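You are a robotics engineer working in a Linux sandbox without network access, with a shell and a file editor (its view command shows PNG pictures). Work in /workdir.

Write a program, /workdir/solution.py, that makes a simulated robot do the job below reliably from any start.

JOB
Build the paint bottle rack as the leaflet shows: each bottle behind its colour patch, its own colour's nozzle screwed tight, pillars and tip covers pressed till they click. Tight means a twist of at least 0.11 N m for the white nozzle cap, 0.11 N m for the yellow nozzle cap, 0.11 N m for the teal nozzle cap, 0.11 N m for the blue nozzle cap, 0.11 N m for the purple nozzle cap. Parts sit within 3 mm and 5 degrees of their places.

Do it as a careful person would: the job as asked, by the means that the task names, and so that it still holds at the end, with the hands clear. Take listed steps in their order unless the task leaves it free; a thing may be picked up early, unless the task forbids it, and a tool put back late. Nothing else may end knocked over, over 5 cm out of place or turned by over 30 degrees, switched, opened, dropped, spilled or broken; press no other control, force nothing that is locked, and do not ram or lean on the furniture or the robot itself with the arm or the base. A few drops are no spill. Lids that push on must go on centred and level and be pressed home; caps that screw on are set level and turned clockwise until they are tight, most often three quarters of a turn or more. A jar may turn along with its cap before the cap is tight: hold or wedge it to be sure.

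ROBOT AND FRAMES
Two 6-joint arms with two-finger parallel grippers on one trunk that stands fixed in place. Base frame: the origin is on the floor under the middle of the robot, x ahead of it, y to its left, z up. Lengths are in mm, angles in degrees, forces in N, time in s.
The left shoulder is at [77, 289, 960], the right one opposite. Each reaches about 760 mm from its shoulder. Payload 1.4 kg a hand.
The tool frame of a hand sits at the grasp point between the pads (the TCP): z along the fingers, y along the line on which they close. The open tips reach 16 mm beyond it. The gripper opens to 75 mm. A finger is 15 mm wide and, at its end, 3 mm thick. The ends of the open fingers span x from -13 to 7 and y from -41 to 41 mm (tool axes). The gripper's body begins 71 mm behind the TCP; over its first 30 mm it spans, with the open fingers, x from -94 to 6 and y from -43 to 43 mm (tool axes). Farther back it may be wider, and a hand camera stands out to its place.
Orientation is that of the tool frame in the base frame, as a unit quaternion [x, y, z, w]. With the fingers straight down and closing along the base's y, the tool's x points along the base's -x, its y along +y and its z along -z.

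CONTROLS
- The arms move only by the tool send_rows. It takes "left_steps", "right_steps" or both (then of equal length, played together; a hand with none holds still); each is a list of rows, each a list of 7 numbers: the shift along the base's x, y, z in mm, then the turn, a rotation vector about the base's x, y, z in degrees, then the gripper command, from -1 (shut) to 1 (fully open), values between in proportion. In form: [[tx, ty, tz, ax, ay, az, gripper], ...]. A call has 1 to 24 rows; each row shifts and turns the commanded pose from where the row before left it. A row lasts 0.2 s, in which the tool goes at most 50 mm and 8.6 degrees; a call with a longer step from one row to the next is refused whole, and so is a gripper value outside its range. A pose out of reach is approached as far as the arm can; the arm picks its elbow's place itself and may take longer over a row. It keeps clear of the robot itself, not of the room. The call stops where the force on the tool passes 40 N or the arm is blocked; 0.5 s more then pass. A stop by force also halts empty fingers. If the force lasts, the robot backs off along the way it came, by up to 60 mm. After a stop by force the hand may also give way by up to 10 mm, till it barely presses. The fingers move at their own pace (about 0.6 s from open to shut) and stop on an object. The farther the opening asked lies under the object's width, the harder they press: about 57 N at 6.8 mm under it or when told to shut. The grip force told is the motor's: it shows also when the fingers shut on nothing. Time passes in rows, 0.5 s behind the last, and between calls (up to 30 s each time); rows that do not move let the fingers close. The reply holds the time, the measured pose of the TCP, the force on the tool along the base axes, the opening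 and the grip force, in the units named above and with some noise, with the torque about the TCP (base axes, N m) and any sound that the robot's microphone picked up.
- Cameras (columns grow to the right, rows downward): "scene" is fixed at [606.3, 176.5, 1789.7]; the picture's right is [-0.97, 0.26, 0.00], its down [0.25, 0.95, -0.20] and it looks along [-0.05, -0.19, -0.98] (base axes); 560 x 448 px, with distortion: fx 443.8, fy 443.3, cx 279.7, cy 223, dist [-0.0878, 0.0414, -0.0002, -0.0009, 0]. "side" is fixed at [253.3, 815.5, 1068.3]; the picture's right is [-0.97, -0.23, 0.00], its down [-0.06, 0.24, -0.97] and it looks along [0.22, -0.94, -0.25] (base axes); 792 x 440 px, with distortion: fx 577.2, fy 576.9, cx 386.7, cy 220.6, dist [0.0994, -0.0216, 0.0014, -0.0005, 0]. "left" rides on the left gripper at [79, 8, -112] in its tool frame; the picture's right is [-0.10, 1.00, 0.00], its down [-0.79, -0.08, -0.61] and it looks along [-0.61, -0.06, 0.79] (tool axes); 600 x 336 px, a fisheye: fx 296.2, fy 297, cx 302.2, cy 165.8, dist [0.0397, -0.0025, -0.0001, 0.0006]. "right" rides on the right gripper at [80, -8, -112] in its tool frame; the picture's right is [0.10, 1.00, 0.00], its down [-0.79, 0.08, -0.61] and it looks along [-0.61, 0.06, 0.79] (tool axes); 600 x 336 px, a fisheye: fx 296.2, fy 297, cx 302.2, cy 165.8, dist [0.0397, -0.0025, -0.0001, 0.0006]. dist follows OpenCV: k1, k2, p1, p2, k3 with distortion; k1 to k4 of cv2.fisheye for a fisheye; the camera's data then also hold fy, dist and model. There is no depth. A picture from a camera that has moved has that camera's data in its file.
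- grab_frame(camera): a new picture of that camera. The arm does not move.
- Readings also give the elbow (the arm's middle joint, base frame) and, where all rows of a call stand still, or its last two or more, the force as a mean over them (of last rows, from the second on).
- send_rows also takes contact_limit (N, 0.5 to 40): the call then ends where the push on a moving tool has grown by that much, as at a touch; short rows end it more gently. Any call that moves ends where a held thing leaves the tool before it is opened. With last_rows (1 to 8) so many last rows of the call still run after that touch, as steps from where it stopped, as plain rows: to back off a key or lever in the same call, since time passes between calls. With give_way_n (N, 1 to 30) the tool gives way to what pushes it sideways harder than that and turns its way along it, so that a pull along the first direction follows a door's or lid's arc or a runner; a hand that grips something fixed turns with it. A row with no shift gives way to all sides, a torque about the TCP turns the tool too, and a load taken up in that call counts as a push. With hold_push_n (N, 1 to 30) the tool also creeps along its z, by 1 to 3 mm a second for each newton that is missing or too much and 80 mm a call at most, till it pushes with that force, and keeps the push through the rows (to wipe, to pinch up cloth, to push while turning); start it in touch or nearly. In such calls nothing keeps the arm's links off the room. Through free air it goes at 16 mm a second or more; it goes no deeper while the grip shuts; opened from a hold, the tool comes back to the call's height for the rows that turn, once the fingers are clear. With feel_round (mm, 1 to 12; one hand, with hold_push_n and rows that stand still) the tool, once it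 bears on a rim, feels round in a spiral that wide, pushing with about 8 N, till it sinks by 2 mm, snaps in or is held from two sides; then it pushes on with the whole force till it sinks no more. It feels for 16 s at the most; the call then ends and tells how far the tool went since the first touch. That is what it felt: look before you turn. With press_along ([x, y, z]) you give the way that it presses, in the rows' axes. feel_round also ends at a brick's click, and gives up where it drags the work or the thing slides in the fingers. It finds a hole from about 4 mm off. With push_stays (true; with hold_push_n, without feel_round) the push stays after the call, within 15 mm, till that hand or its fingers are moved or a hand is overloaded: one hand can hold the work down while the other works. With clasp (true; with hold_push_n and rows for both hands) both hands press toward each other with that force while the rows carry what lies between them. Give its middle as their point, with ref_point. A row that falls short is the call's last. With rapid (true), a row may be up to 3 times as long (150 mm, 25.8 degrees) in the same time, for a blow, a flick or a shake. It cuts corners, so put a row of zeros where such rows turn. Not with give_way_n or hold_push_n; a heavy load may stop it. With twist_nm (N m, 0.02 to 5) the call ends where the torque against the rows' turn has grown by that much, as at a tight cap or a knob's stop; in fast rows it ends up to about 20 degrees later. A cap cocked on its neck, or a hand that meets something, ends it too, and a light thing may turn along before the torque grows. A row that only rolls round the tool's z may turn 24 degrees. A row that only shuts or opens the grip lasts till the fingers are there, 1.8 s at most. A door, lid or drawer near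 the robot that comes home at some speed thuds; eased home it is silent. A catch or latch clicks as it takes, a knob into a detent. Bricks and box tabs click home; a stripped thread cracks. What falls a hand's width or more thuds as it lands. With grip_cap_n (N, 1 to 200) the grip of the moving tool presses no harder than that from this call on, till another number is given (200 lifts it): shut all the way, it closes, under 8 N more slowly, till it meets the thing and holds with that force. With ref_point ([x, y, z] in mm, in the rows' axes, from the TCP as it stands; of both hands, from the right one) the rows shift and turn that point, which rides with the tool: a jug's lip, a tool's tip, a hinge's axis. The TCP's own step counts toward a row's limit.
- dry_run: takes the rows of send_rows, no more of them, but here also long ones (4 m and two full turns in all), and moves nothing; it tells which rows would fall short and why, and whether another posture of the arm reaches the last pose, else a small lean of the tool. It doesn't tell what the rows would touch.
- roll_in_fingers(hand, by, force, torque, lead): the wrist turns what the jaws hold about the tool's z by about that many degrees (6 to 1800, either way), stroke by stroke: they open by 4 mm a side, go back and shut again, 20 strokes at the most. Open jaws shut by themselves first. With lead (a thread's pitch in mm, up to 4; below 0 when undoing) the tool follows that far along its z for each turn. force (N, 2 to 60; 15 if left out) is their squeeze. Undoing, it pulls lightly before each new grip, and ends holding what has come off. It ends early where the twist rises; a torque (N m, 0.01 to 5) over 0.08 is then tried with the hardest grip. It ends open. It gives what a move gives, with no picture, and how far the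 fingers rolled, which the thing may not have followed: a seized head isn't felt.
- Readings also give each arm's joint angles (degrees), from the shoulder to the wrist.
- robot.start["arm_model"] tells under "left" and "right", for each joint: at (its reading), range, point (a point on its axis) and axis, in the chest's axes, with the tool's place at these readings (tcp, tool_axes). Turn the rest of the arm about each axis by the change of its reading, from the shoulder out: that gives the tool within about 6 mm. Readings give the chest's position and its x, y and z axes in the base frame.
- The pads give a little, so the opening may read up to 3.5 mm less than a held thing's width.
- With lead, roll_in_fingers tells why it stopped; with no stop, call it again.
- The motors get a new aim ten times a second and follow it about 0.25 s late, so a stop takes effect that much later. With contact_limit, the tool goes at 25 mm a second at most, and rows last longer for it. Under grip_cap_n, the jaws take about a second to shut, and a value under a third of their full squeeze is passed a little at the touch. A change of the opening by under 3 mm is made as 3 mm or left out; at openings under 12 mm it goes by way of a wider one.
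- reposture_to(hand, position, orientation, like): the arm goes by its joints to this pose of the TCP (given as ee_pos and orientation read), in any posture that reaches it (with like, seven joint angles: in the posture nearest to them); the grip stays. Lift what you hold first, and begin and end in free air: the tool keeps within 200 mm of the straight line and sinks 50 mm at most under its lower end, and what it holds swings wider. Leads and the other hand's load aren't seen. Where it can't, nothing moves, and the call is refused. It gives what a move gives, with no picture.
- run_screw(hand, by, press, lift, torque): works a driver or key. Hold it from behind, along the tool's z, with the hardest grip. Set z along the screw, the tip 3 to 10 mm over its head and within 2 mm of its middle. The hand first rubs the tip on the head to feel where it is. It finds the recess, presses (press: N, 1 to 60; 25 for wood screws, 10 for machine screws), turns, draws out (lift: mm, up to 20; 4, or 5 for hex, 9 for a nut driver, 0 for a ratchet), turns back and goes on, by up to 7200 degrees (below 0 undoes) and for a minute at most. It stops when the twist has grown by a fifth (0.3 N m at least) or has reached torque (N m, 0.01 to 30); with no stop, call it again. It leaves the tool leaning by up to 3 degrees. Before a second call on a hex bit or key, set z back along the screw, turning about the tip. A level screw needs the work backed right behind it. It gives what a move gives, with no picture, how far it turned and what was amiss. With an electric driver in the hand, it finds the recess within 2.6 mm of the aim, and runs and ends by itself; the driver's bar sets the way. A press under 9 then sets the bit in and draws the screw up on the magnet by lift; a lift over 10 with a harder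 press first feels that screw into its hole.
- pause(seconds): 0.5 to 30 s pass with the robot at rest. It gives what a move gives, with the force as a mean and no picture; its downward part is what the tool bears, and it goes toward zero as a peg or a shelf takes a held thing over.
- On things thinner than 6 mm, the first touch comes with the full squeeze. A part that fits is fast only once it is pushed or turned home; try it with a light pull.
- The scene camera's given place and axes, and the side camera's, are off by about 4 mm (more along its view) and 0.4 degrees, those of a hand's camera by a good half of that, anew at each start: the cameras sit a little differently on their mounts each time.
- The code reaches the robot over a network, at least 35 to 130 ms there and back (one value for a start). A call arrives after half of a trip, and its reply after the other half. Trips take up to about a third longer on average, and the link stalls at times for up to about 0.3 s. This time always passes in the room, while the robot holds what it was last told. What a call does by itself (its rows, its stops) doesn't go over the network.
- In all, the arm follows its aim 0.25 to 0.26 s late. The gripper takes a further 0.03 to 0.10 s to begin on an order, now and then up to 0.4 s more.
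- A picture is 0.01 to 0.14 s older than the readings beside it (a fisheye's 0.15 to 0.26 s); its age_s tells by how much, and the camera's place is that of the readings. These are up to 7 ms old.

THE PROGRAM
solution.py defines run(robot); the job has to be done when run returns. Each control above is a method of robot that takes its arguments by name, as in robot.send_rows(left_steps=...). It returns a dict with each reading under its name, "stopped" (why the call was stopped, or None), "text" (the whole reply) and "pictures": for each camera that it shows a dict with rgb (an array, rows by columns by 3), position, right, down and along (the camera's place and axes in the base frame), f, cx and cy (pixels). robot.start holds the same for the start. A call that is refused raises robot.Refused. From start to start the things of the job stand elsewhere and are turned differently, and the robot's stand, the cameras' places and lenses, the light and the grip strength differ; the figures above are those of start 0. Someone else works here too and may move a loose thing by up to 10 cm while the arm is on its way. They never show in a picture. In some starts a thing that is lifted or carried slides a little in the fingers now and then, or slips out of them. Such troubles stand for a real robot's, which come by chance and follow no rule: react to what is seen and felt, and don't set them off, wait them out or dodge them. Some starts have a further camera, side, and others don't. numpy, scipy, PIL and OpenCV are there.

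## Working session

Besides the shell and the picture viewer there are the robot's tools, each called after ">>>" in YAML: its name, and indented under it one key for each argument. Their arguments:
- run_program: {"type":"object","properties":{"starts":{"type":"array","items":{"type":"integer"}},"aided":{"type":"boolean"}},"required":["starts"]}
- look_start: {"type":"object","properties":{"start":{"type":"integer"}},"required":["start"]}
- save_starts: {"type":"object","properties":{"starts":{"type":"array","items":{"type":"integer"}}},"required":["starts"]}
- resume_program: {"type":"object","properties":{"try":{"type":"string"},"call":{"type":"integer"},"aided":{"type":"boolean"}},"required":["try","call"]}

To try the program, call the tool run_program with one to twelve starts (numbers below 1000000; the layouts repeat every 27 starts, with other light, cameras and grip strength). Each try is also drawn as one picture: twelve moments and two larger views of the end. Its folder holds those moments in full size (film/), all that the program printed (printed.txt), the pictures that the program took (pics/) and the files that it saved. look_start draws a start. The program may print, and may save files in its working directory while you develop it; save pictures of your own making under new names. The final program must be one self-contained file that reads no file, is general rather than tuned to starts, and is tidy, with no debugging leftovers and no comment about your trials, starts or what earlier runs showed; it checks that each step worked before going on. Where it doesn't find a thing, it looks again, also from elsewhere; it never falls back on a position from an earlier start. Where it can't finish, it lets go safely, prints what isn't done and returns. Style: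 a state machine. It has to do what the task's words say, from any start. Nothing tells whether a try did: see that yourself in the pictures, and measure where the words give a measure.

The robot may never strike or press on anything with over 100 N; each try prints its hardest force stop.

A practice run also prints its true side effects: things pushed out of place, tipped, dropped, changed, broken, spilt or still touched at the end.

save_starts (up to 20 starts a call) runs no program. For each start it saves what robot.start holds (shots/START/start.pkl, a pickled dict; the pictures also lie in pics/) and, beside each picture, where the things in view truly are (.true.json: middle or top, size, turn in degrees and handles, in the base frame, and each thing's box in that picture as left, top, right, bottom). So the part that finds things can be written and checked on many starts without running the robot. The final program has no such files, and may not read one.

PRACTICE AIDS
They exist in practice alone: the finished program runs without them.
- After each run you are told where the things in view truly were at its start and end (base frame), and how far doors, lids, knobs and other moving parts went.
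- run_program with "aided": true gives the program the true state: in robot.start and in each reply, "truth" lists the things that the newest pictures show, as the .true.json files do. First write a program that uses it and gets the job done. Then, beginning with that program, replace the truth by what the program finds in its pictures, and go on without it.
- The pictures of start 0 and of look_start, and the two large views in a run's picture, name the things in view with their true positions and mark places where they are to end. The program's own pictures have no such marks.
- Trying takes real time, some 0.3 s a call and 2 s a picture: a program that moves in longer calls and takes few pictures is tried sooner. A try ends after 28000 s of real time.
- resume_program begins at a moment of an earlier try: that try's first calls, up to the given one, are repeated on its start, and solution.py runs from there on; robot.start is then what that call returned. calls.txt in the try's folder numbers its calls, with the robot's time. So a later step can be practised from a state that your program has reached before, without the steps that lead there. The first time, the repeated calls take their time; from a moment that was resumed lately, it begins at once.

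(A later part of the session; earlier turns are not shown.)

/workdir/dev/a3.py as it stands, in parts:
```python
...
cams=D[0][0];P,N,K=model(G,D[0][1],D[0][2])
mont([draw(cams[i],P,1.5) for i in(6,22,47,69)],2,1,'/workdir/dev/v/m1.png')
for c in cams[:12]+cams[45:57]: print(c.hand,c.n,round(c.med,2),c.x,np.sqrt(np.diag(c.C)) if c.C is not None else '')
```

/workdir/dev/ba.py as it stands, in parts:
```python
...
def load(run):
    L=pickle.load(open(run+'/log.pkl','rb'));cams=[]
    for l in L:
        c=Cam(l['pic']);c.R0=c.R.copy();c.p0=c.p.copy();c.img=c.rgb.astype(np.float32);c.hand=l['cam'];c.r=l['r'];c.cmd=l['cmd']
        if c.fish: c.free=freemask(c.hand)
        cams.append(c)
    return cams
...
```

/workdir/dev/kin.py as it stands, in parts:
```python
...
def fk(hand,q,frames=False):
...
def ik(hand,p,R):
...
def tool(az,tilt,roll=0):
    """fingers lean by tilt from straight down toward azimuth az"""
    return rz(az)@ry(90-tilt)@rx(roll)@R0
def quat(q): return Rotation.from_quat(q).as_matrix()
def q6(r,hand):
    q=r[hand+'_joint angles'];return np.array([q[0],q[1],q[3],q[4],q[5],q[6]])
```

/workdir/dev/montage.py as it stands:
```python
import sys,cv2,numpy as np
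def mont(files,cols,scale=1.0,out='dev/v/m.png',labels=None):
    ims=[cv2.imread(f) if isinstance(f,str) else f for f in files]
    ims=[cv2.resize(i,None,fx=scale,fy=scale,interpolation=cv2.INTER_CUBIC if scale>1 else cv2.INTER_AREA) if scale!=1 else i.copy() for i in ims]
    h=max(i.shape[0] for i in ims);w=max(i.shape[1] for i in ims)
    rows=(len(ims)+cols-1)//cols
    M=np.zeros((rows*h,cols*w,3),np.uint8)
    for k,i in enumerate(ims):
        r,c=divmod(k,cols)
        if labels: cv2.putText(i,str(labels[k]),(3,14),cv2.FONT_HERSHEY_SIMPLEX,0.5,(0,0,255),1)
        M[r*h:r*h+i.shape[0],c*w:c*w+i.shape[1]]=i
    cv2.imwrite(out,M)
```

```bash
cd /workdir; cat > dev/explore2.py <<'E'
import sys,os,time,pickle
sys.path.insert(0,'/workdir/dev')
from kin import *
np.set_printoptions(precision=2,suppress=True,linewidth=200)
def qfine(r,hand):
    q=q6(r,hand);p=np.array(r[hand+'_ee_pos']);R=quat(r[hand+'_orientation'])
    def e(q):
        a,b=fk(hand,q);return np.r_[(a-p)/.05,Rotation.from_matrix(b@R.T).as_rotvec(degrees=True)/.04,(q-q6(r,hand))/.03]
    e0=e(q);J=np.array([(e(q+.01*d)-e0)/.01 for d in np.eye(6)]).T
    return q-np.linalg.lstsq(J,e0,rcond=None)[0]
class JArm:
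    def __init__(s,robot,hand):
        s.robot=robot;s.hand=hand;s.r=robot.start;s.q=qfine(s.r,hand);s.g=1
    def rows(s,qs):
        out=[];p,R=fk(s.hand,s.q)
        for q in qs:
            p2,R2=fk(s.hand,q);out.append(list(p2-p)+list(Rotation.from_matrix(R2@R.T).as_rotvec(degrees=True))+[s.g]);p,R=p2,R2
        s.q=qs[-1];return out
    def goq(s,q,still=0,tag='',n=None,**kw):
        q=np.array(q,float)
        m=n or 1
        while True:
            qs=[s.q+(q-s.q)*(i+1)/m for i in range(m)];q0=s.q;rows=s.rows(qs)
            if all(np.linalg.norm(r[:3])<45 and np.linalg.norm(r[3:6])<8 for r in rows): break
            s.q=q0;m+=1
        rows+=[[0]*6+[s.g]]*still
        for i in range(0,len(rows),24):
            s.r=s.robot.send_rows(**{s.hand+'_steps':rows[i:i+24]},**kw)
            if s.r['stopped']: break
        s.show(tag)
    def show(s,tag):
        r=s.r;h=s.hand;m=qfine(r,h)
        if tag is not None: print(tag,'q',m,'dq',m-s.q,'F',np.array(r.get(h+'_mean force',r[h+'_wrist_force'])).round(1),np.array(r[h+'_moment']),r['time_s'],r['stopped'] or '')
E
cat > solution.py <<'E'
import sys
sys.path.insert(0,'/workdir/dev')
from explore2 import *
def run(robot):
    a=JArm(robot,'right');h='right'
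    q0=ik(h,[520,-300,880],tool(0,30))
    a.goq(q0,0,'go');a.goq(q0,2,'rest');a.r=robot.pause(seconds=3);a.show('pause')
    for d in [.3]*6+[-.3]*4+[-.6]*6+[1.2]*3+[.1]*6:
        a.goq(a.q+d*np.array([.4,1,1,1,1,1]),0,'%.1f'%d)
    q1=ik(h,[400,-300,950],tool(0,0));print(q1)
    for j5 in (78,81,84,87):
        q=q1.copy();q[3]=j5;a.goq(q,2,'j5 %d'%j5)
    for j7 in (100,110,114,117):
        q=q1.copy();q[3]=70;q[5]=j7;a.goq(q,2,'j7 %d'%j7)
    for j4 in (35,25,20,17,15):
        a.goq([0,60,j4,50,90,0],2,'j4 %d'%j4)
    a.goq(q0,2,'back')
    p,R=fk(h,q0+[5,-3,2,2,3,10]);a.r=robot.reposture_to(hand=h,position=list(p),orientation=list(Rotation.from_matrix(R).as_quat()));a.q=q0+[5,-3,2,2,3,10];a.show('repost')
    a.goq(q0,2,'back');a.goq(q0+1,2,'back')
    a.g=-1
    q2=ik(h,[400,-350,790],tool(0,0));a.goq(q2,2,'above')
    r=robot.send_rows(right_steps=[[0,0,-5,0,0,0,-1]]*16,contact_limit=6);a.r=r;print(r['text']);a.show('contact')
    a.r=robot.pause(seconds=1);a.show('pause')
    a.r=robot.send_rows(right_steps=[[0,0,0,0,0,0,-1]]*12,hold_push_n=15);print(a.r['text']);a.show('push')
    a.r=robot.pause(seconds=1);a.show('pause')
    a.r=robot.send_rows(right_steps=[[0,0,10,0,0,0,-1]]*5+[[0]*6+[-1]]*2);a.show('up')
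E
```

```text
(no output)
```

>>> run_program:
  starts: [0]

```text
start 0: the program ran to its end; ended at 68 s after 51 calls; force stops 0; side effects: none; picture: runs/008_start0/film.png
truly, at the start (base frame, mm): rack deck middle [399.0, -4.0, 738.0], turned -87.0 degrees; white square bottle middle [388.0, 232.0, 774.0], turned -173.0 degrees; yellow square bottle middle [498.0, 247.0, 774.0], turned -83.0 degrees; teal square bottle middle [382.0, 304.0, 774.0], turned -69.0 degrees; blue square bottle middle [617.0, 241.0, 774.0], turned -90.0 degrees; purple square bottle middle [456.0, 319.0, 774.0], turned -175.0 degrees; rack pillar middle [499.0, 143.0, 747.0], turned -108.0 degrees; rack pillar middle [470.0, 59.0, 747.0], turned -108.0 degrees; rack pillar middle [483.0, -65.0, 729.0], turned 173.0 degrees; rack pillar middle [480.0, -162.0, 729.0], turned -154.0 degrees; white nozzle cap middle [371.0, -273.0, 735.0], turned -102.0 degrees; white tip cover middle [638.0, -320.0, 729.0], turned -123.0 degrees; yellow nozzle cap middle [777.0, -221.0, 735.0], turned -168.0 degrees; yellow tip cover middle [648.0, -258.0, 729.0], turned -108.0 degrees; teal nozzle cap middle [695.0, -210.0, 735.0], turned 81.0 degrees; teal tip cover middle [467.0, -232.0, 729.0], turned -112.0 degrees
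truly, at the end (base frame, mm): rack deck middle [399.0, -4.0, 738.0], turned -87.0 degrees; white square bottle middle [388.0, 232.0, 774.0], turned -173.0 degrees; yellow square bottle middle [498.0, 247.0, 774.0], turned -83.0 degrees; teal square bottle middle [382.0, 304.0, 774.0], turned -69.0 degrees; blue square bottle middle [617.0, 241.0, 774.0], turned -90.0 degrees; purple square bottle middle [456.0, 319.0, 774.0], turned -175.0 degrees; rack pillar middle [499.0, 143.0, 747.0], turned -108.0 degrees; rack pillar middle [470.0, 59.0, 747.0], turned -108.0 degrees; rack pillar middle [483.0, -65.0, 729.0], turned 173.0 degrees; rack pillar middle [480.0, -162.0, 729.0], turned -154.0 degrees; white nozzle cap middle [371.0, -273.0, 735.0], turned -102.0 degrees; white tip cover middle [638.0, -320.0, 729.0], turned -123.0 degrees; yellow nozzle cap middle [777.0, -221.0, 735.0], turned -168.0 degrees; yellow tip cover middle [648.0, -258.0, 729.0], turned -108.0 degrees; teal nozzle cap middle [695.0, -210.0, 735.0], turned 81.0 degrees; teal tip cover middle [467.0, -232.0, 729.0], turned -112.0 degrees
0.0, 0.01, 0.01]
left_grip_width: 74.9
left_finger_force: 0.0
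left_joint angles: [33.8, 19.5, 0.0, 82.5, 77.4, 89.4, 32.8]
left_elbow: [150.0, 239.9, 1209.1]
right_ee_pos: [406.0, -352.1, 735.5]
right_orientation: [0.004, 1.0, -0.006, 0.007]
right_wrist_force: [-0.6, 0.0, 1.0]
right_moment: [-0.06, -0.05, 0.0]
right_grip_width: 0.0
right_finger_force: 40.9
right_joint angles: [-7.4, 44.5, 0.0, 102.2, 32.4, 90.6, -7.1]
right_elbow: [263.0, -326.2, 1148.0]
right joints allow a turn about the tool's z of: [130.0, -110.0]
chest position: [0.1, 0.1, 960.1]
chest axes: [[1.0, 0.0, 0.0], [0.0, 1.0, -0.0001], [0.0, 0.0001, 1.0]]
stopped in row 16 (right hand): the force on the tool changed by as much as was asked; the commanded pose now lies on the row's line, as far along as the tool got
contact q [ -7.41  44.51 102.19  32.39  90.58  -7.04] dq [ 0.01  7.71  1.23 -9.83  0.58  0.37] F [-0.6  0.   1. ] [-0.06 -0.05  0.  ] 59.6 stopped in row 16 (right hand): the force on the tool changed by as much as was asked; the commanded pose now lies on the row's line, as far along as the tool got
pause q [ -7.41  44.49 102.21  32.41  90.58  -7.04] dq [ 0.01  7.69  1.24 -9.82  0.58  0.37] F [-0.   0.1  0.9] [-0.01 -0.08  0.02] 61.2 
time_s: 64.2
left_ee_pos: [316.8, 97.6, 976.1]
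left_orientation: [0.008, 1.0, -0.008, 0.002]
left_wrist_force: [0.5, -0.7, -0.2]
left_mean force: [0.04, 0.08, 0.12]
left_moment: [0.0, -0.01, -0.02]
left_grip_width: 74.9
left_finger_force: 0.1
left_joint angles: [33.8, 19.5, 0.0, 82.5, 77.4, 89.4, 32.8]
left_elbow: [150.0, 239.9, 1209.1]
right_ee_pos: [406.0, -352.8, 733.9]
right_orientation: [0.003, 1.0, -0.006, 0.003]
right_wrist_force: [-5.4, 1.2, 17.5]
right_mean force: [-4.78, 0.68, 12.51]
right_moment: [0.02, -0.03, 0.03]
right_grip_width: 0.0
right_finger_force: 40.8
right_joint angles: [-7.5, 45.1, 0.0, 101.6, 32.8, 90.7, -7.1]
right_elbow: [264.9, -327.0, 1146.0]
right joints allow a turn about the tool's z of: [130.0, -110.0]
chest position: [-0.1, 0.3, 960.1]
chest axes: [[1.0, 0.0, 0.0002], [0.0, 1.0, -0.0002], [-0.0002, 0.0002, 1.0]]
push q [ -7.47  45.1  101.61  32.82  90.67  -7.11] dq [-0.05  8.3   0.64 -9.41  0.67  0.31] F [-4.8  0.7 12.5] [ 0.02 -0.03  0.03] 64.2 
pause q [ -7.48  45.12 101.57  32.87  90.66  -7.07] dq [-0.06  8.32  0.6  -9.36  0.66  0.35] F [-5.9  1.1 17.1] [ 0.01 -0.04  0.  ] 65.7 
up q [ -7.46  43.1  101.6   34.97  90.62  -7.06] dq [-0.04  6.3   0.63 -7.26  0.62  0.35] F [ 5.1 -0.3 -2.9] [ 0.   -0.05  0.02] 67.7
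```

```bash
cd /workdir; cat $(ls -d runs/* | tail -1)/printed.txt | grep -v '^left\|^chest\|elbow'
```

```text
go q [-0.02 26.46 95.82 28.82 89.81 -1.61] dq [-0.02 -0.68 -0.46  2.23 -0.19 -1.61] F [-1.1  0.3  1.2] [-0.11  0.12  0.05] 2.4 
rest q [ 0.02 26.47 95.83 27.51 89.79 -0.78] dq [ 0.02 -0.67 -0.45  0.93 -0.21 -0.78] F [-0.2  0.2  1.6] [0.   0.1  0.05] 3.5 
pause q [ 0.02 26.5  95.85 27.5  89.79 -0.78] dq [ 0.02 -0.64 -0.43  0.92 -0.21 -0.78] F [-0.8  0.   1.6] [0.   0.08 0.08] 7.1 
0.3 q [ 0.02 26.5  95.88 27.49 89.79 -0.4 ] dq [-0.1  -0.94 -0.69  0.6  -0.51 -0.7 ] F [0.2 0.  2.4] [-0.01  0.08  0.04] 7.9 
0.3 q [ 0.1  26.53 96.26 27.48 89.9   0.  ] dq [-0.14 -1.21 -0.62  0.29 -0.7  -0.6 ] F [-0.9 -0.2  1.5] [0.01 0.06 0.1 ] 8.8 
0.3 q [ 0.19 27.01 96.31 27.5  90.22  0.28] dq [-0.17 -1.03 -0.87  0.02 -0.68 -0.62] F [ 0.  -0.7  2.5] [ 0.02 -0.02  0.06] 9.6 
0.3 q [ 0.23 27.3  96.52 27.53 90.51  0.59] dq [-0.25 -1.03 -0.96 -0.25 -0.69 -0.61] F [-0.3 -1.2  2.1] [ 0.   -0.02  0.09] 10.4 
0.3 q [ 0.3  27.42 97.38 27.57 90.79  0.87] dq [-0.3  -1.22 -0.4  -0.52 -0.71 -0.63] F [ 0.5 -0.2  2.3] [ 0.02 -0.03  0.02] 11.2 
0.3 q [ 0.3  27.59 97.52 27.62 91.01  1.  ] dq [-0.42 -1.34 -0.56 -0.77 -0.79 -0.8 ] F [ 0.6 -1.1  2.5] [ 0.05 -0.05  0.08] 12.1 
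-0.3 q [ 0.34 27.68 97.57 27.58 91.16  1.29] dq [-0.26 -0.96 -0.2  -0.5  -0.34 -0.21] F [ 0.6 -0.5  1.8] [ 0.   -0.04  0.02] 12.9 
-0.3 q [ 0.33 27.71 97.5  27.7  91.16  1.28] dq [-0.15 -0.62  0.02 -0.08 -0.04  0.08] F [-4.1 -0.1 -0.1] [ 0.04 -0.09  0.02] 13.6 
-0.3 q [ 0.29 27.68 97.53 27.63 91.1   1.26] dq [-0.07 -0.36  0.35  0.15  0.2   0.36] F [-2.1  0.4 -0.5] [ 0.01 -0.02 -0.02] 14.4 
-0.3 q [ 0.18 27.67 97.51 27.63 91.03  1.27] dq [-0.06 -0.07  0.63  0.44  0.43  0.67] F [-2.   0.1 -0.2] [-0.03  0.09 -0.07] 15.3 
-0.6 q [ 0.1  27.61 97.28 27.5  90.61  0.62] dq [0.1  0.47 1.   0.92 0.61 0.62] F [-4.3  0.5 -1.3] [-0.05  0.05 -0.07] 16.1 
-0.6 q [ 0.01 27.62 96.22 27.21 90.08  0.21] dq [0.25 1.09 0.55 1.22 0.68 0.81] F [ 0.3  0.8 -2.2] [-0.02  0.09 -0.12] 16.8 
-0.6 q [-0.1  27.54 96.09 26.3  89.51 -0.27] dq [0.38 1.6  1.01 0.91 0.71 0.93] F [ 0.4  0.1 -3.4] [-0.04  0.12 -0.04] 17.6 
-0.6 q [-0.29 26.91 95.59 25.7  89.02 -0.88] dq [0.43 1.57 1.11 0.91 0.82 0.92] F [-0.8  1.5 -3.3] [-0.06  0.1  -0.1 ] 18.4 
-0.6 q [-0.57 26.35 95.   25.11 88.5  -1.52] dq [0.39 1.61 1.12 0.92 0.9  0.88] F [ 1.   1.1 -3.3] [-0.01  0.13 -0.06] 19.1 
-0.6 q [-0.96 25.77 94.28 24.56 87.7  -2.4 ] dq [0.24 1.63 1.   0.98 0.7  0.6 ] F [-0.4  1.5 -3. ] [ 0.    0.14 -0.08] 19.9 
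1.2 q [-0.8  25.78 94.29 24.49 87.69 -2.38] dq [-0.08  0.44 -0.19 -0.29 -0.51 -0.58] F [ 2.1 -0.5  0.2] [ 0.   -0.01  0.06] 20.8 
1.2 q [-0.64 25.84 94.52 25.21 88.6  -1.62] dq [-0.4  -0.7  -1.16 -0.78 -0.8  -1.02] F [ 1.6 -0.6  2.3] [ 0.   -0.12  0.07] 21.5 
1.2 q [-0.11 26.7  95.96 26.47 89.68 -0.32] dq [-0.35 -1.04 -0.92 -0.71 -0.92 -0.92] F [-0.3 -0.3  2. ] [ 0.   -0.1   0.05] 22.3 
0.1 q [-0.09 26.72 96.45 26.62 90.1   0.11] dq [-0.37 -1.12 -0.53 -0.67 -0.6  -0.59] F [ 1.4 -1.4  2.8] [ 0.03 -0.06  0.09] 23.1 
0.1 q [-0.02 26.8  96.53 26.71 90.22  0.12] dq [-0.34 -1.13 -0.55 -0.68 -0.58 -0.68] F [-2.  -1.5  1.9] [ 0.02 -0.09  0.05] 23.8 
0.1 q [-0.01 26.81 96.53 26.73 90.29  0.12] dq [-0.37 -1.22 -0.65 -0.76 -0.61 -0.78] F [ 1.2 -0.3  1.7] [-0.01 -0.06  0.1 ] 24.6 
0.1 q [ 0.06 26.82 96.6  26.71 90.42  0.15] dq [-0.34 -1.32 -0.68 -0.87 -0.58 -0.85] F [ 1.5 -0.8  2.5] [ 0.   -0.08  0.07] 25.3 
0.1 q [ 0.14 27.2  96.87 27.26 90.69  0.69] dq [-0.3  -1.04 -0.51 -0.42 -0.41 -0.41] F [-2.  -0.1  1.5] [ 0.05 -0.06  0.1 ] 26.1 
0.1 q [ 0.24 27.26 96.86 27.25 90.7   0.83] dq [-0.24 -1.07 -0.62 -0.54 -0.5  -0.37] F [-1.1 -1.1  1.4] [ 0.05 -0.04  0.1 ] 26.9 
[ 0.   25.08 80.68 74.24 90.    0.  ]
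j5 78 q [-0.03 26.01 81.86 77.47 90.43  0.58] dq [-0.03  0.93  1.18 -0.53  0.43  0.58] F [ 0.3  0.5 -2.9] [-0.1  -0.06 -0.05] 28.6 
j5 81 q [-0.03 26.04 81.84 80.36 90.47  0.53] dq [-0.03  0.96  1.16 -0.64  0.47  0.53] F [-0.6  0.4 -3.1] [-0.03 -0.01 -0.04] 29.8 
j5 84 q [ 0.1  25.97 81.83 83.14 90.49  0.54] dq [ 0.1   0.89  1.15 -0.86  0.49  0.54] F [-0.1  0.1 -2.8] [-0.05 -0.07  0.  ] 31.0 
j5 87 q [-0.01 25.97 81.8  86.02 90.48  0.29] dq [-0.01  0.89  1.12 -0.98  0.48  0.29] F [ 1.3  0.2 -2.2] [-0.09 -0.1  -0.04] 32.1 
j7 100 q [ 0.05 25.93 81.52 70.49 90.42 99.2 ] dq [ 0.05  0.85  0.84  0.49  0.42 -0.8 ] F [ 0.4  0.  -1.4] [-0.02  0.07  0.07] 35.7 
j7 110 q [  0.    25.94  81.5   70.1   90.41 109.49] dq [ 0.    0.85  0.82  0.1   0.41 -0.51] F [ 1.2 -0.3 -1.2] [-0.07  0.02  0.06] 37.1 
j7 114 q [  0.02  25.94  81.51  70.08  90.41 113.51] dq [ 0.02  0.85  0.83  0.08  0.41 -0.49] F [-1.4 -0.4 -2.1] [ 0.   -0.01  0.09] 38.2 
j7 117 q [ -0.04  25.91  81.5   70.1   90.42 116.48] dq [-0.04  0.83  0.82  0.1   0.42 -0.52] F [-0.9  0.  -2.1] [-0.03  0.    0.09] 39.4 
j4 35 q [ 0.09 58.36 36.48 50.71 90.51  0.79] dq [ 0.09 -1.64  1.48  0.71  0.51  0.79] F [-13.3   0.2  -2.4] [ 0.01  0.1  -0.08] 43.6 
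j4 25 q [ 0.12 59.2  25.28 49.57 90.51  0.57] dq [ 0.12 -0.8   0.28 -0.43  0.51  0.57] F [-8.5  0.1 -1.8] [ 0.06 -0.02 -0.07] 44.9 
j4 20 q [ 0.11 59.06 24.57 48.49 90.49  0.62] dq [ 0.11 -0.94  4.57 -1.51  0.49  0.62] F [-1.   0.4 -1.3] [ 0.01  0.06 -0.05] 46.1 
j4 17 q [ 0.1  59.11 20.81 47.9  90.53  0.59] dq [ 0.1  -0.89  3.81 -2.1   0.53  0.59] F [-1.3  0.1 -1.8] [ 0.01 -0.03 -0.06] 47.2 
j4 15 q [ 0.05 58.99 17.19 48.19 90.5   0.59] dq [ 0.05 -1.01  2.19 -1.81  0.5   0.59] F [-2.8  0.2 -1.3] [ 0.   -0.09 -0.05] 48.4 
back q [-0.06 29.13 95.22 27.48 90.45  0.59] dq [-0.06  1.99 -1.06  0.9   0.45  0.59] F [ 6.8  0.4 -0.9] [-0.03  0.09 -0.12] 51.0 
repost q [ 5.05 25.22 97.6  27.53 91.83  8.21] dq [ 0.05  1.09 -0.68 -1.05 -1.17 -1.79] F [6.6 1.7 0.3] [-0.04 -0.1   0.05] 51.8 
back q [-0.04 26.08 97.21 27.41 90.79  0.98] dq [-0.04 -1.05  0.93  0.82  0.79  0.98] F [-6.8 -0.1 -0.4] [-0.03  0.08 -0.07] 53.0 
back q [ 0.77 26.97 97.23 27.4  90.91  1.  ] dq [-0.23 -1.16 -0.05 -0.18 -0.09  0.  ] F [-3.  -0.6  0.7] [0.04 0.03 0.05] 54.1 
above q [ -7.5   35.69 100.5   41.87  90.58  -7.08] dq [-0.08 -1.12 -0.47 -0.36  0.58  0.34] F [0.3 0.2 1.8] [-0.08 -0.03 -0.07] 55.9 
time_s: 59.6
right_ee_pos: [406.0, -352.1, 735.5]
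right_orientation: [0.004, 1.0, -0.006, 0.007]
right_wrist_force: [-0.6, 0.0, 1.0]
right_moment: [-0.06, -0.05, 0.0]
right_grip_width: 0.0
right_finger_force: 40.9
right_joint angles: [-7.4, 44.5, 0.0, 102.2, 32.4, 90.6, -7.1]
right joints allow a turn about the tool's z of: [130.0, -110.0]
stopped in row 16 (right hand): the force on the tool changed by as much as was asked; the commanded pose now lies on the row's line, as far along as the tool got
contact q [ -7.41  44.51 102.19  32.39  90.58  -7.04] dq [ 0.01  7.71  1.23 -9.83  0.58  0.37] F [-0.6  0.   1. ] [-0.06 -0.05  0.  ] 59.6 stopped in row 16 (right hand): the force on the tool changed by as much as was asked; the commanded pose now lies on the row's line, as far along as the tool got
pause q [ -7.41  44.49 102.21  32.41  90.58  -7.04] dq [ 0.01  7.69  1.24 -9.82  0.58  0.37] F [-0.   0.1  0.9] [-0.01 -0.08  0.02] 61.2 
time_s: 64.2
right_ee_pos: [406.0, -352.8, 733.9]
right_orientation: [0.003, 1.0, -0.006, 0.003]
right_wrist_force: [-5.4, 1.2, 17.5]
right_mean force: [-4.78, 0.68, 12.51]
right_moment: [0.02, -0.03, 0.03]
right_grip_width: 0.0
right_finger_force: 40.8
right_joint angles: [-7.5, 45.1, 0.0, 101.6, 32.8, 90.7, -7.1]
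right joints allow a turn about the tool's z of: [130.0, -110.0]
push q [ -7.47  45.1  101.61  32.82  90.67  -7.11] dq [-0.05  8.3   0.64 -9.41  0.67  0.31] F [-4.8  0.7 12.5] [ 0.02 -0.03  0.03] 64.2 
pause q [ -7.48  45.12 101.57  32.87  90.66  -7.07] dq [-0.06  8.32  0.6  -9.36  0.66  0.35] F [-5.9  1.1 17.1] [ 0.01 -0.04  0.  ] 65.7 
up q [ -7.46  43.1  101.6   34.97  90.62  -7.06] dq [-0.04  6.3   0.63 -7.26  0.62  0.35] F [ 5.1 -0.3 -2.9] [ 0.   -0.05  0.02] 67.7 
```

```bash
cd /workdir; cat > solution.py <<'E'
import sys
sys.path.insert(0,'/workdir/dev')
from explore2 import *
def run(robot):
    a=JArm(robot,'right');b=JArm(robot,'left');out=[]
    # left camera looks toward -y
    Rl=tool(-75,45);pl=np.array([400,130,1010.]);b.goq(ik('left',pl,Rl),2)
    c=pl+Rl@[79,8,-112];al=Rl@[-.61,-.06,.79];print(c,al)
    for az,tilt,g in((0,0,1),(90,0,1),(-70,0,1),(90,0,-1),(-70,0,-1),(45,0,0)):
        a.g=g;R=tool(az,tilt);p=np.array([390,-110,900.]);q=ik('right',p,R);print(q);a.goq(q,3)
        r=robot.grab_frame(camera='left');out.append((r['pictures']['left'],a.r,b.r))
    pickle.dump(out,open('log.pkl','wb'))
E
python3 -c "
import sys;sys.path.insert(0,'dev')
from kin import *
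print(ik('left',[400,130,1010.],tool(-75,45)),[ik('right',[390,-110,900],tool(a,0)) for a in (0,90,-70)])"
```

```text
[ 15.22901976   5.14344589  98.19403817  49.93919802  52.34145987
 -50.50973189] [array([26.9315437 , 34.6176663 , 77.56924718, 67.81308652, 90.        ,
       26.9315437 ]), array([ 35.34010692,  31.12826451,  83.06787289,  65.8038626 ,
        90.        , -54.65989308]), array([23.30728293, 24.76029163, 92.62800225, 62.61170612, 90.        ,
       93.30728293])]
```

>>> run_program:
  starts: [0]
  aided: true

```text
start 0: the program ran to its end; ended at 31 s after 13 calls; force stops 0; side effects: none; picture: runs/009_start0/film.png
truly, at the start (base frame, mm): rack deck middle [399.0, -4.0, 738.0], turned -87.0 degrees; white square bottle middle [388.0, 232.0, 774.0], turned -173.0 degrees; yellow square bottle middle [498.0, 247.0, 774.0], turned -83.0 degrees; teal square bottle middle [382.0, 304.0, 774.0], turned -69.0 degrees; blue square bottle middle [617.0, 241.0, 774.0], turned -90.0 degrees; purple square bottle middle [456.0, 319.0, 774.0], turned -175.0 degrees; rack pillar middle [499.0, 143.0, 747.0], turned -108.0 degrees; rack pillar middle [470.0, 59.0, 747.0], turned -108.0 degrees; rack pillar middle [483.0, -65.0, 729.0], turned 173.0 degrees; rack pillar middle [480.0, -162.0, 729.0], turned -154.0 degrees; white nozzle cap middle [371.0, -273.0, 735.0], turned -102.0 degrees; white tip cover middle [638.0, -320.0, 729.0], turned -123.0 degrees; yellow nozzle cap middle [777.0, -221.0, 735.0], turned -168.0 degrees; yellow tip cover middle [648.0, -258.0, 729.0], turned -108.0 degrees; teal nozzle cap middle [695.0, -210.0, 735.0], turned 81.0 degrees; teal tip cover middle [467.0, -232.0, 729.0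], turned -112.0 degrees
truly, at the end (base frame, mm): rack deck middle [399.0, -4.0, 738.0], turned -87.0 degrees; white square bottle middle [388.0, 232.0, 774.0], turned -173.0 degrees; yellow square bottle middle [498.0, 247.0, 774.0], turned -83.0 degrees; teal square bottle middle [382.0, 304.0, 774.0], turned -69.0 degrees; blue square bottle middle [617.0, 241.0, 774.0], turned -90.0 degrees; purple square bottle middle [456.0, 319.0, 774.0], turned -175.0 degrees; rack pillar middle [499.0, 143.0, 747.0], turned -108.0 degrees; rack pillar middle [470.0, 59.0, 747.0], turned -108.0 degrees; rack pillar middle [483.0, -65.0, 729.0], turned 173.0 degrees; rack pillar middle [480.0, -162.0, 729.0], turned -154.0 degrees; white nozzle cap middle [371.0, -273.0, 735.0], turned -102.0 degrees; white tip cover middle [638.0, -320.0, 729.0], turned -123.0 degrees; yellow nozzle cap middle [777.0, -221.0, 735.0], turned -168.0 degrees; yellow tip cover middle [648.0, -258.0, 729.0], turned -108.0 degrees; teal nozzle cap middle [695.0, -210.0, 735.0], turned 81.0 degrees; teal tip cover middle [467.0, -232.0, 729.0], turned -112.0 degrees
 q [ 15.59   6.56  97.11  51.2   53.5  -49.81] dq [ 0.36  1.42 -1.09  1.26  1.16  0.7 ] F [ 5.7 -1.5  2.2] [0.13 0.12 0.09] 3.4 
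[ 372.77  262.53 1033.33] [ 0.2  -0.97 -0.13]
[26.93 34.62 77.57 67.81 90.   26.93]
 q [26.78 33.22 79.   68.47 89.52 26.31] dq [-0.15 -1.4   1.43  0.66 -0.48 -0.62] F [-6.7 -3.1 -1.3] [0.   0.07 0.03] 7.0 
[ 35.34  31.13  83.07  65.8   90.   -54.66]
 q [ 35.28  32.6   82.49  66.28  89.68 -53.78] dq [-0.06  1.48 -0.58  0.47 -0.32  0.88] F [6.8 4.5 0.4] [ 0.01  0.12 -0.1 ] 10.6 
[23.31 24.76 92.63 62.61 90.   93.31]
 q [23.58 26.08 92.16 62.89 89.61 92.74] dq [ 0.27  1.32 -0.47  0.28 -0.39 -0.57] F [6.4 3.2 0.2] [0.02 0.06 0.03] 16.0 
[ 35.34  31.13  83.07  65.8   90.   -54.66]
 q [ 35.28  30.03  84.05  65.24  89.73 -53.6 ] dq [-0.06 -1.1   0.99 -0.56 -0.27  1.06] F [-6.1 -4.8 -1.4] [ 0.1  -0.01 -0.05] 21.5 
[23.31 24.76 92.63 62.61 90.   93.31]
 q [23.47 26.19 91.94 63.26 89.68 92.47] dq [ 0.16  1.43 -0.69  0.64 -0.32 -0.84] F [6.3 3.2 0.5] [0.03 0.03 0.05] 26.9 
[ 31.48  35.57  76.04  68.39  90.   -13.52]
 q [ 31.4   34.42  76.94  67.92  89.79 -12.68] dq [-0.08 -1.15  0.89 -0.47 -0.21  0.84] F [-6.8 -4.6 -1.6] [ 0.08 -0.02 -0.05] 31.2
```

```bash
cd /workdir; R=$(ls -d runs/* | tail -1); python3 -c "
import sys,pickle; sys.path.insert(0,'dev')
from montage import *
L=pickle.load(open('$R/log.pkl','rb'))
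mont([l[0]['rgb'][::-1,::-1,::-1][:,100:500].copy() for l in L],3,1.5,'dev/v/m1.png')
"
```

```text
(no output)
```

View /workdir/dev/v/m1.png

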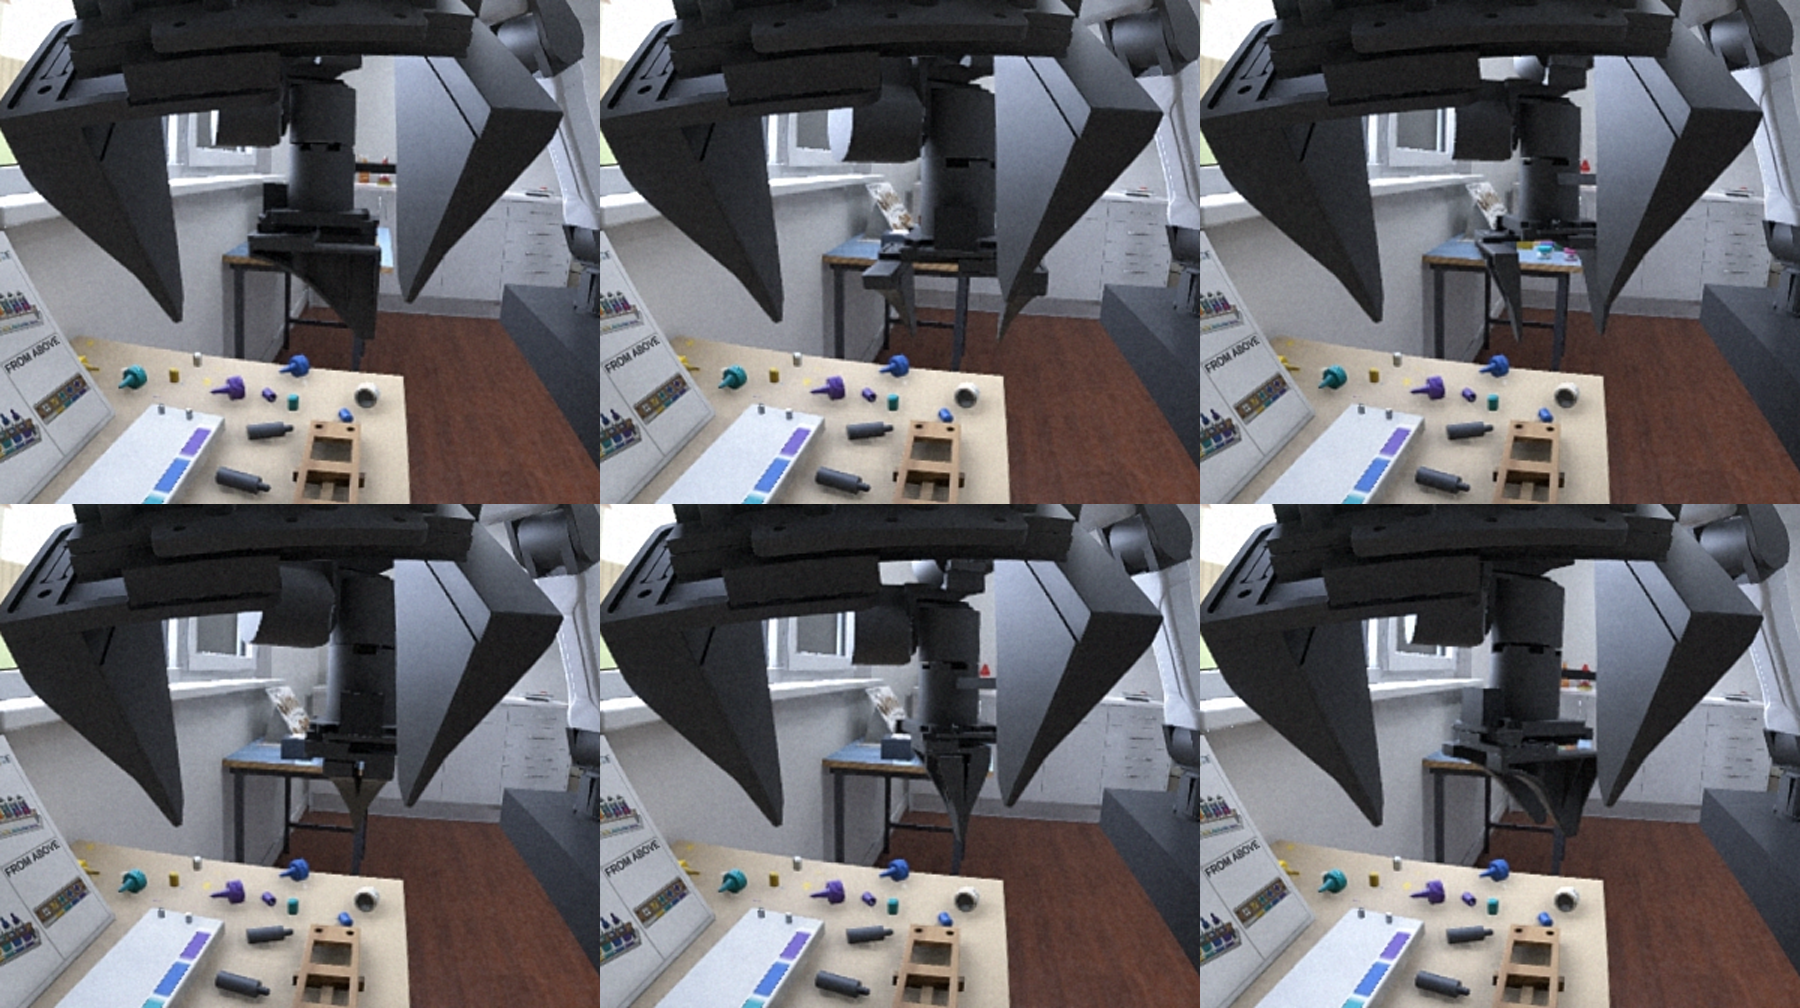

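```bash
mkdir -p /workdir/dev/src; cd /workdir/dev; cat > src/a_geometry.py <<'E'
import itertools

import cv2
import numpy as np
from scipy.optimize import least_squares
from scipy.spatial.transform import Rotation

UP = np.array([0.0, 0.0, 1.0])


def unit(v):
    v = np.asarray(v, float)
    return v / (np.linalg.norm(v, axis=-1, keepdims=True) + 1e-12)


def turn(w):
    """Rotation matrix of a rotation vector in degrees."""
    return Rotation.from_rotvec(np.asarray(w, float), degrees=True).as_matrix()


def turn_of(R):
    return Rotation.from_matrix(R).as_rotvec(degrees=True)


def about(axis, angle):
    """Rotation matrices about coordinate axis 0, 1 or 2, for any array of angles."""
    a = np.radians(angle)
    c, s = np.cos(a), np.sin(a)
    i, j = (axis + 1) % 3, (axis + 2) % 3
    R = np.zeros(np.shape(a) + (3, 3))
    R[..., axis, axis] = 1
    R[..., i, i] = R[..., j, j] = c
    R[..., j, i], R[..., i, j] = s, -s
    return R


def heading(v):
    return float(np.degrees(np.arctan2(v[1], v[0])))


def toward(azimuth):
    return about(2, azimuth)[:, 0]


def wrap(angle, period=360.0):
    return (angle + period / 2) % period - period / 2


def angle_between(a, b):
    return float(np.degrees(np.arccos(np.clip(unit(a) @ unit(b), -1, 1))))


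def swing(a, b):
    """The smallest rotation that takes direction a to direction b."""
    return turn(unit(np.cross(a, b)) * angle_between(a, b))


class Pose:
    """A rigid placement: position p and rotation R."""

    def __init__(self, p=(0, 0, 0), R=None):
        self.p = np.array(p, float)
        self.R = np.eye(3) if R is None else np.array(R, float)

    def __matmul__(self, other):
        return Pose(self.p + self.R @ other.p, self.R @ other.R)

    def __call__(self, points):
        return np.asarray(points, float) @ self.R.T + self.p

    def inv(self):
        return Pose(-self.R.T @ self.p, self.R.T)

    def shifted(self, d):
        return Pose(self.p + d, self.R)

    def turned(self, R, centre):
        return Pose(centre + R @ (self.p - centre), R @ self.R)

    def nudged(self, x):
        return Pose(self.p + x[:3], turn(x[3:6]) @ self.R)

    def blend(self, other, t):
        return self.nudged(t * np.r_[other.p - self.p, turn_of(other.R @ self.R.T)])
E
cat > src/b_kinematics.py <<'E'
SIDE = {"left": 1.0, "right": -1.0}
JOINT_RANGE = np.array([[-148, 173], [-88, 118], [21, 175], [-88, 88], [2, 178], [-118, 118]], float)
LINKS = np.array([[20, 0, 0], [0, 0, 264], [245, 0, 60], [74, 0, 0], [0, 0, 0], [166.3, 0, -44]], float)
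LINK_MASS = np.array([0, 1.4, 1.0, 0.45, 0.4, 0.7])
LINK_CENTRE = np.array([[0, 0, 0], [0, 0, 132], [122, 0, 30], [37, 0, 0], [30, 0, 0], [90, 0, 0]], float)
FLANGE = np.array([[0, 0, 1], [0, 1, 0], [-1, 0, 0]], float)
STIFFNESS = np.array([1.4, 1.4, 1.4, 0.175, 0.175, 0.175])


def hand_rotation(azimuth, lean, roll=0.0):
    """Fingers leaning from straight down toward the azimuth, the camera on the lower side."""
    return about(2, azimuth) @ about(1, 90 - lean) @ about(0, roll) @ FLANGE


def shoulder(hand):
    return np.array([60.0, 300.0 * SIDE[hand], 960.0])


def chain(hand, q):
    """Origins, frames and axes of the six joints and the tool's place, for any array of joint vectors."""
    s = SIDE[hand]
    q = np.asarray(q, float)
    p = np.broadcast_to(shoulder(hand), q.shape[:-1] + (3,))
    R = np.eye(3)
    origins, frames, axes = [], [], []
    for j, (axis, sign, zero) in enumerate(((2, -s, 0), (1, 1, 0), (1, 1, 90), (1, 1, 0), (2, s, 90), (0, -s, 0))):
        R = R @ about(axis, sign * (q[..., j] - zero))
        origins.append(p)
        frames.append(R)
        axes.append(sign * R[..., axis])
        p = p + R @ LINKS[j]
    return np.stack(origins, -2), np.stack(frames, -3), np.stack(axes, -2), p, R @ FLANGE


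def forward(hand, q):
    return Pose(*chain(hand, q)[3:])


def jacobian(hand, q, point=None):
    """Shift (mm) and turn (degrees) at the point for one degree of each joint."""
    origins, _, axes, tcp, _ = chain(hand, q)
    arms = (tcp if point is None else point) - origins
    return np.vstack([np.cross(axes, arms).T * np.pi / 180, axes.T])


def gravity_torque(hand, q):
    origins, frames, axes, _, _ = chain(hand, q)
    centres = origins + np.einsum("...jab,jb->...ja", frames, LINK_CENTRE)
    mass = LINK_MASS[::-1].cumsum()[::-1]
    moment = np.flip(np.flip(centres * LINK_MASS[:, None], -2).cumsum(-2), -2) - origins * mass[:, None]
    return (axes * np.cross(moment, -0.00981 * UP)).sum(-1)


def inverse(hand, pose):
    """Joint angles for a tool pose, or None where the arm is too short."""
    s = SIDE[hand]
    wrist = pose.p - 44 * pose.R[:, 0] - 166.3 * pose.R[:, 2] - shoulder(hand)
    azimuth = heading(wrist)
    local = about(2, -azimuth) @ pose.R
    z = local[:, 2]
    yaw = np.degrees(np.arcsin(np.clip(z[1], -1, 1)))
    pitch = wrap(np.degrees(np.arctan2(-z[2], z[0])) - 90) + 90
    rest = (about(1, pitch) @ about(2, yaw)).T @ local @ FLANGE.T
    roll = np.degrees(np.arctan2(rest[2, 1], rest[1, 1]))
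    out = np.hypot(wrist[0], wrist[1]) - 20 - 74 * np.cos(np.radians(pitch))
    up = wrist[2] + 74 * np.sin(np.radians(pitch))
    upper, fore = 264.0, np.hypot(245, 60)
    c = (out * out + up * up - upper * upper - fore * fore) / (2 * upper * fore)
    if abs(c) > 1:
        return None
    bend = np.arccos(c)
    q1 = np.degrees(np.arctan2(out, up) - np.arctan2(fore * np.sin(bend), upper + fore * c))
    q2 = np.degrees(bend + np.arctan2(60, 245))
    return np.array([-s * azimuth, q1, q2, pitch - q1 - q2 + 90, 90 + s * yaw, -s * roll])


def joint_margin(q):
    if q is None:
        return -99.0
    return float(min((q - JOINT_RANGE[:, 0]).min(), (JOINT_RANGE[:, 1] - q).min()))


def read_joints(reply, hand):
    """Joint angles refined with the finer readings of the tool's pose."""
    q = np.array(reply[hand + "_joint angles"], float)[[0, 1, 3, 4, 5, 6]]
    tool = forward(hand, q)
    R = Rotation.from_quat(reply[hand + "_orientation"]).as_matrix()
    weight = np.array([20.0] * 3 + [20.0] * 3)
    miss = np.r_[reply[hand + "_ee_pos"] - tool.p, turn_of(R @ tool.R.T)] * weight
    A = np.vstack([jacobian(hand, q) * weight[:, None], 30 * np.eye(6)])
    return q + np.linalg.lstsq(A, np.r_[miss, np.zeros(6)], rcond=None)[0]


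class ArmModel:
    """Where the tool and its camera truly are for given joint readings.

    Parameters, six each: shift and turn of the arm's foot, zero errors of the joints,
    shift and turn of the camera on its mount, sag under gravity, and play in the gears.
    """

    PRIOR = np.r_[np.zeros(18), 0, 0.05, 0.05, 0.4, 0.4, 0, 0.1, 0.06, 0.04, 0.04, 0.05, 0.05]
    SPREAD = np.r_[[12] * 3, [2] * 3, 1, [3] * 5, [1.5] * 3, [0.3] * 3,
                   0.01, 0.04, 0.04, 0.1, 0.15, 0.01, [0.03] * 6]

    def __init__(self, hand):
        s = SIDE[hand]
        self.hand = hand
        self.x = self.PRIOR.copy()
        view = np.array([[-0.0975 * s, -0.7873, -0.6089], [0.9953, -0.077 * s, -0.0597 * s], [0, -0.6118, 0.791]])
        self.nominal_mount = Pose([79.5, 7.7 * s, -112.4], Rotation.from_matrix(view).as_matrix())

    def tools(self, q, play=0.0, x=None):
        x = self.x if x is None else x
        bent = q + x[6:12] + x[18:24] * gravity_torque(self.hand, q) + x[24:30] * play
        _, _, _, p, R = chain(self.hand, bent)
        foot, origin = turn(x[3:6]), shoulder(self.hand)
        return (p - origin) @ foot.T + origin + x[:3], foot @ R

    def tool(self, q, play=0.0):
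        return Pose(*self.tools(q, play))

    def mount(self, x=None):
        return self.nominal_mount.nudged((self.x if x is None else x)[12:18])

    def joints(self, pose, play=0.0):
        """Joint readings at which the tool truly has this pose, or None."""
        x, origin = self.x, shoulder(self.hand)
        foot = turn(x[3:6])
        bent = inverse(self.hand, Pose((pose.p - origin - x[:3]) @ foot + origin, foot.T @ pose.R))
        if bent is None:
            return None
        q = bent - x[6:12] - x[24:30] * play
        return q - x[18:24] * gravity_torque(self.hand, q)
E
cat > a8.py <<'E'
import pickle,numpy as np
exec(open('src/a_geometry.py').read());exec(open('src/b_kinematics.py').read())
np.set_printoptions(precision=2,suppress=True,linewidth=170)
G,D=pickle.load(open('ba.pkl','rb'));out={}
for s in D:
  for hand in('left','right'):
    M=ArmModel(hand)
    cs=[c for c in D[s][2] if c['hand']==hand and c['n']>110 and c['med']<.2 and np.sqrt(np.diag(c['C']))[:3].max()<.8]
    Q=np.array([read_joints(c['r'],hand) for c in cs])
    Pc=np.array([c['p0']+c['x'][:3] for c in cs]);Rc=np.array([turn(c['x'][3:])@c['R0'] for c in cs])
    Wt=np.array([np.linalg.cholesky(np.linalg.inv(c['C']+np.diag([.4]*3+[.08]*3)**2)).T for c in cs])
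    def res(x,raw=False):
        p,R=M.tools(Q,0,x);m=M.mount(x);pc=p+R@m.p;w=turn_of(Rc@(R@m.R).transpose(0,2,1))
        if raw: return np.c_[Pc-Rc@m.R.T@m.p-p,w]
        return np.r_[np.einsum('nij,nj->ni',Wt,np.c_[Pc-pc,w]).ravel(),(x-M.PRIOR)/M.SPREAD]
    r=least_squares(res,M.x,loss='soft_l1');E=res(r.x,True);M.x=r.x
    print(s,hand,np.median(abs(E),0),np.percentile(abs(E),90,0));print(r.x.reshape(5,6)[:4]);out[s,hand]=r.x
    T=M.tool(Q[3]);print(abs(M.joints(T)-Q[3]).max())
pickle.dump((out,{s:D[s][1] for s in D}),open('calib.pkl','wb'))
E
python3 a8.py
```

```text
0 left [0.42 0.88 0.58 0.09 0.06 0.09] [1.44 1.81 0.96 0.18 0.18 0.27]
[[17.09 -0.35 -8.36 -0.33 -1.51  0.24]
 [-0.06  0.53 -0.52  5.69 -0.06 -0.73]
 [-0.14 -0.38  0.75 -0.   -0.17  0.04]
 [ 0.    0.05  0.05  0.37  0.74  0.  ]]
0.009998515170991595
0 right [0.49 0.6  0.23 0.07 0.07 0.07] [1.27 1.23 0.72 0.16 0.17 0.31]
[[-1.17 -1.64 -0.99 -0.1  -0.82 -0.14]
 [-0.03 -0.03  0.59 -1.1  -1.55 -2.88]
 [ 0.57 -0.79 -0.7  -0.17  0.06  0.04]
 [-0.    0.02  0.03  0.31  0.48  0.  ]]
0.004454455611448083
3 left [0.52 0.71 0.39 0.07 0.08 0.17] [1.67 1.3  0.92 0.25 0.23 0.3 ]
[[-19.22  -3.4   -2.12  -0.16  -1.18  -0.24]
 [  0.06  -0.29  -0.2   -3.77   1.4   -3.12]
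 [  0.13  -0.67   1.19   0.09   0.02   0.08]
 [  0.     0.07   0.06   0.37   0.56   0.  ]]
0.011340126774143755
3 right [0.6  0.47 0.26 0.08 0.08 0.13] [1.12 1.31 0.79 0.19 0.23 0.23]
[[ 6.63 -0.9  -2.   -0.08 -0.89 -0.09]
 [-0.02  0.05  0.5   1.31 -0.88 -1.68]
 [-4.9   3.85  2.57 -0.13 -0.2  -0.14]
 [-0.    0.02  0.02  0.42  0.7   0.  ]]
0.0034879567831964664
4 left [0.54 0.49 0.22 0.04 0.06 0.08] [1.1  0.88 0.62 0.11 0.19 0.18]
[[-5.21  8.9  -1.53  0.26 -0.96  0.35]
 [-0.09  0.21 -0.65 -0.97 -3.38  3.97]
 [-1.79 -0.31  0.7  -0.02 -0.17 -0.  ]
 [ 0.    0.04  0.04  0.31  0.45  0.  ]]
0.0062696488748557044
4 right [0.44 0.78 0.22 0.08 0.07 0.12] [1.27 1.43 0.99 0.19 0.15 0.27]
[[ 9.61  2.1  -3.73  0.06 -1.04 -0.36]
 [-0.09 -0.21  0.32  2.7  -0.09 -1.19]
 [ 2.85 -1.7  -1.36 -0.26 -0.13  0.08]
 [ 0.    0.05  0.06  0.41  0.5   0.  ]]
0.012454467788096224
```

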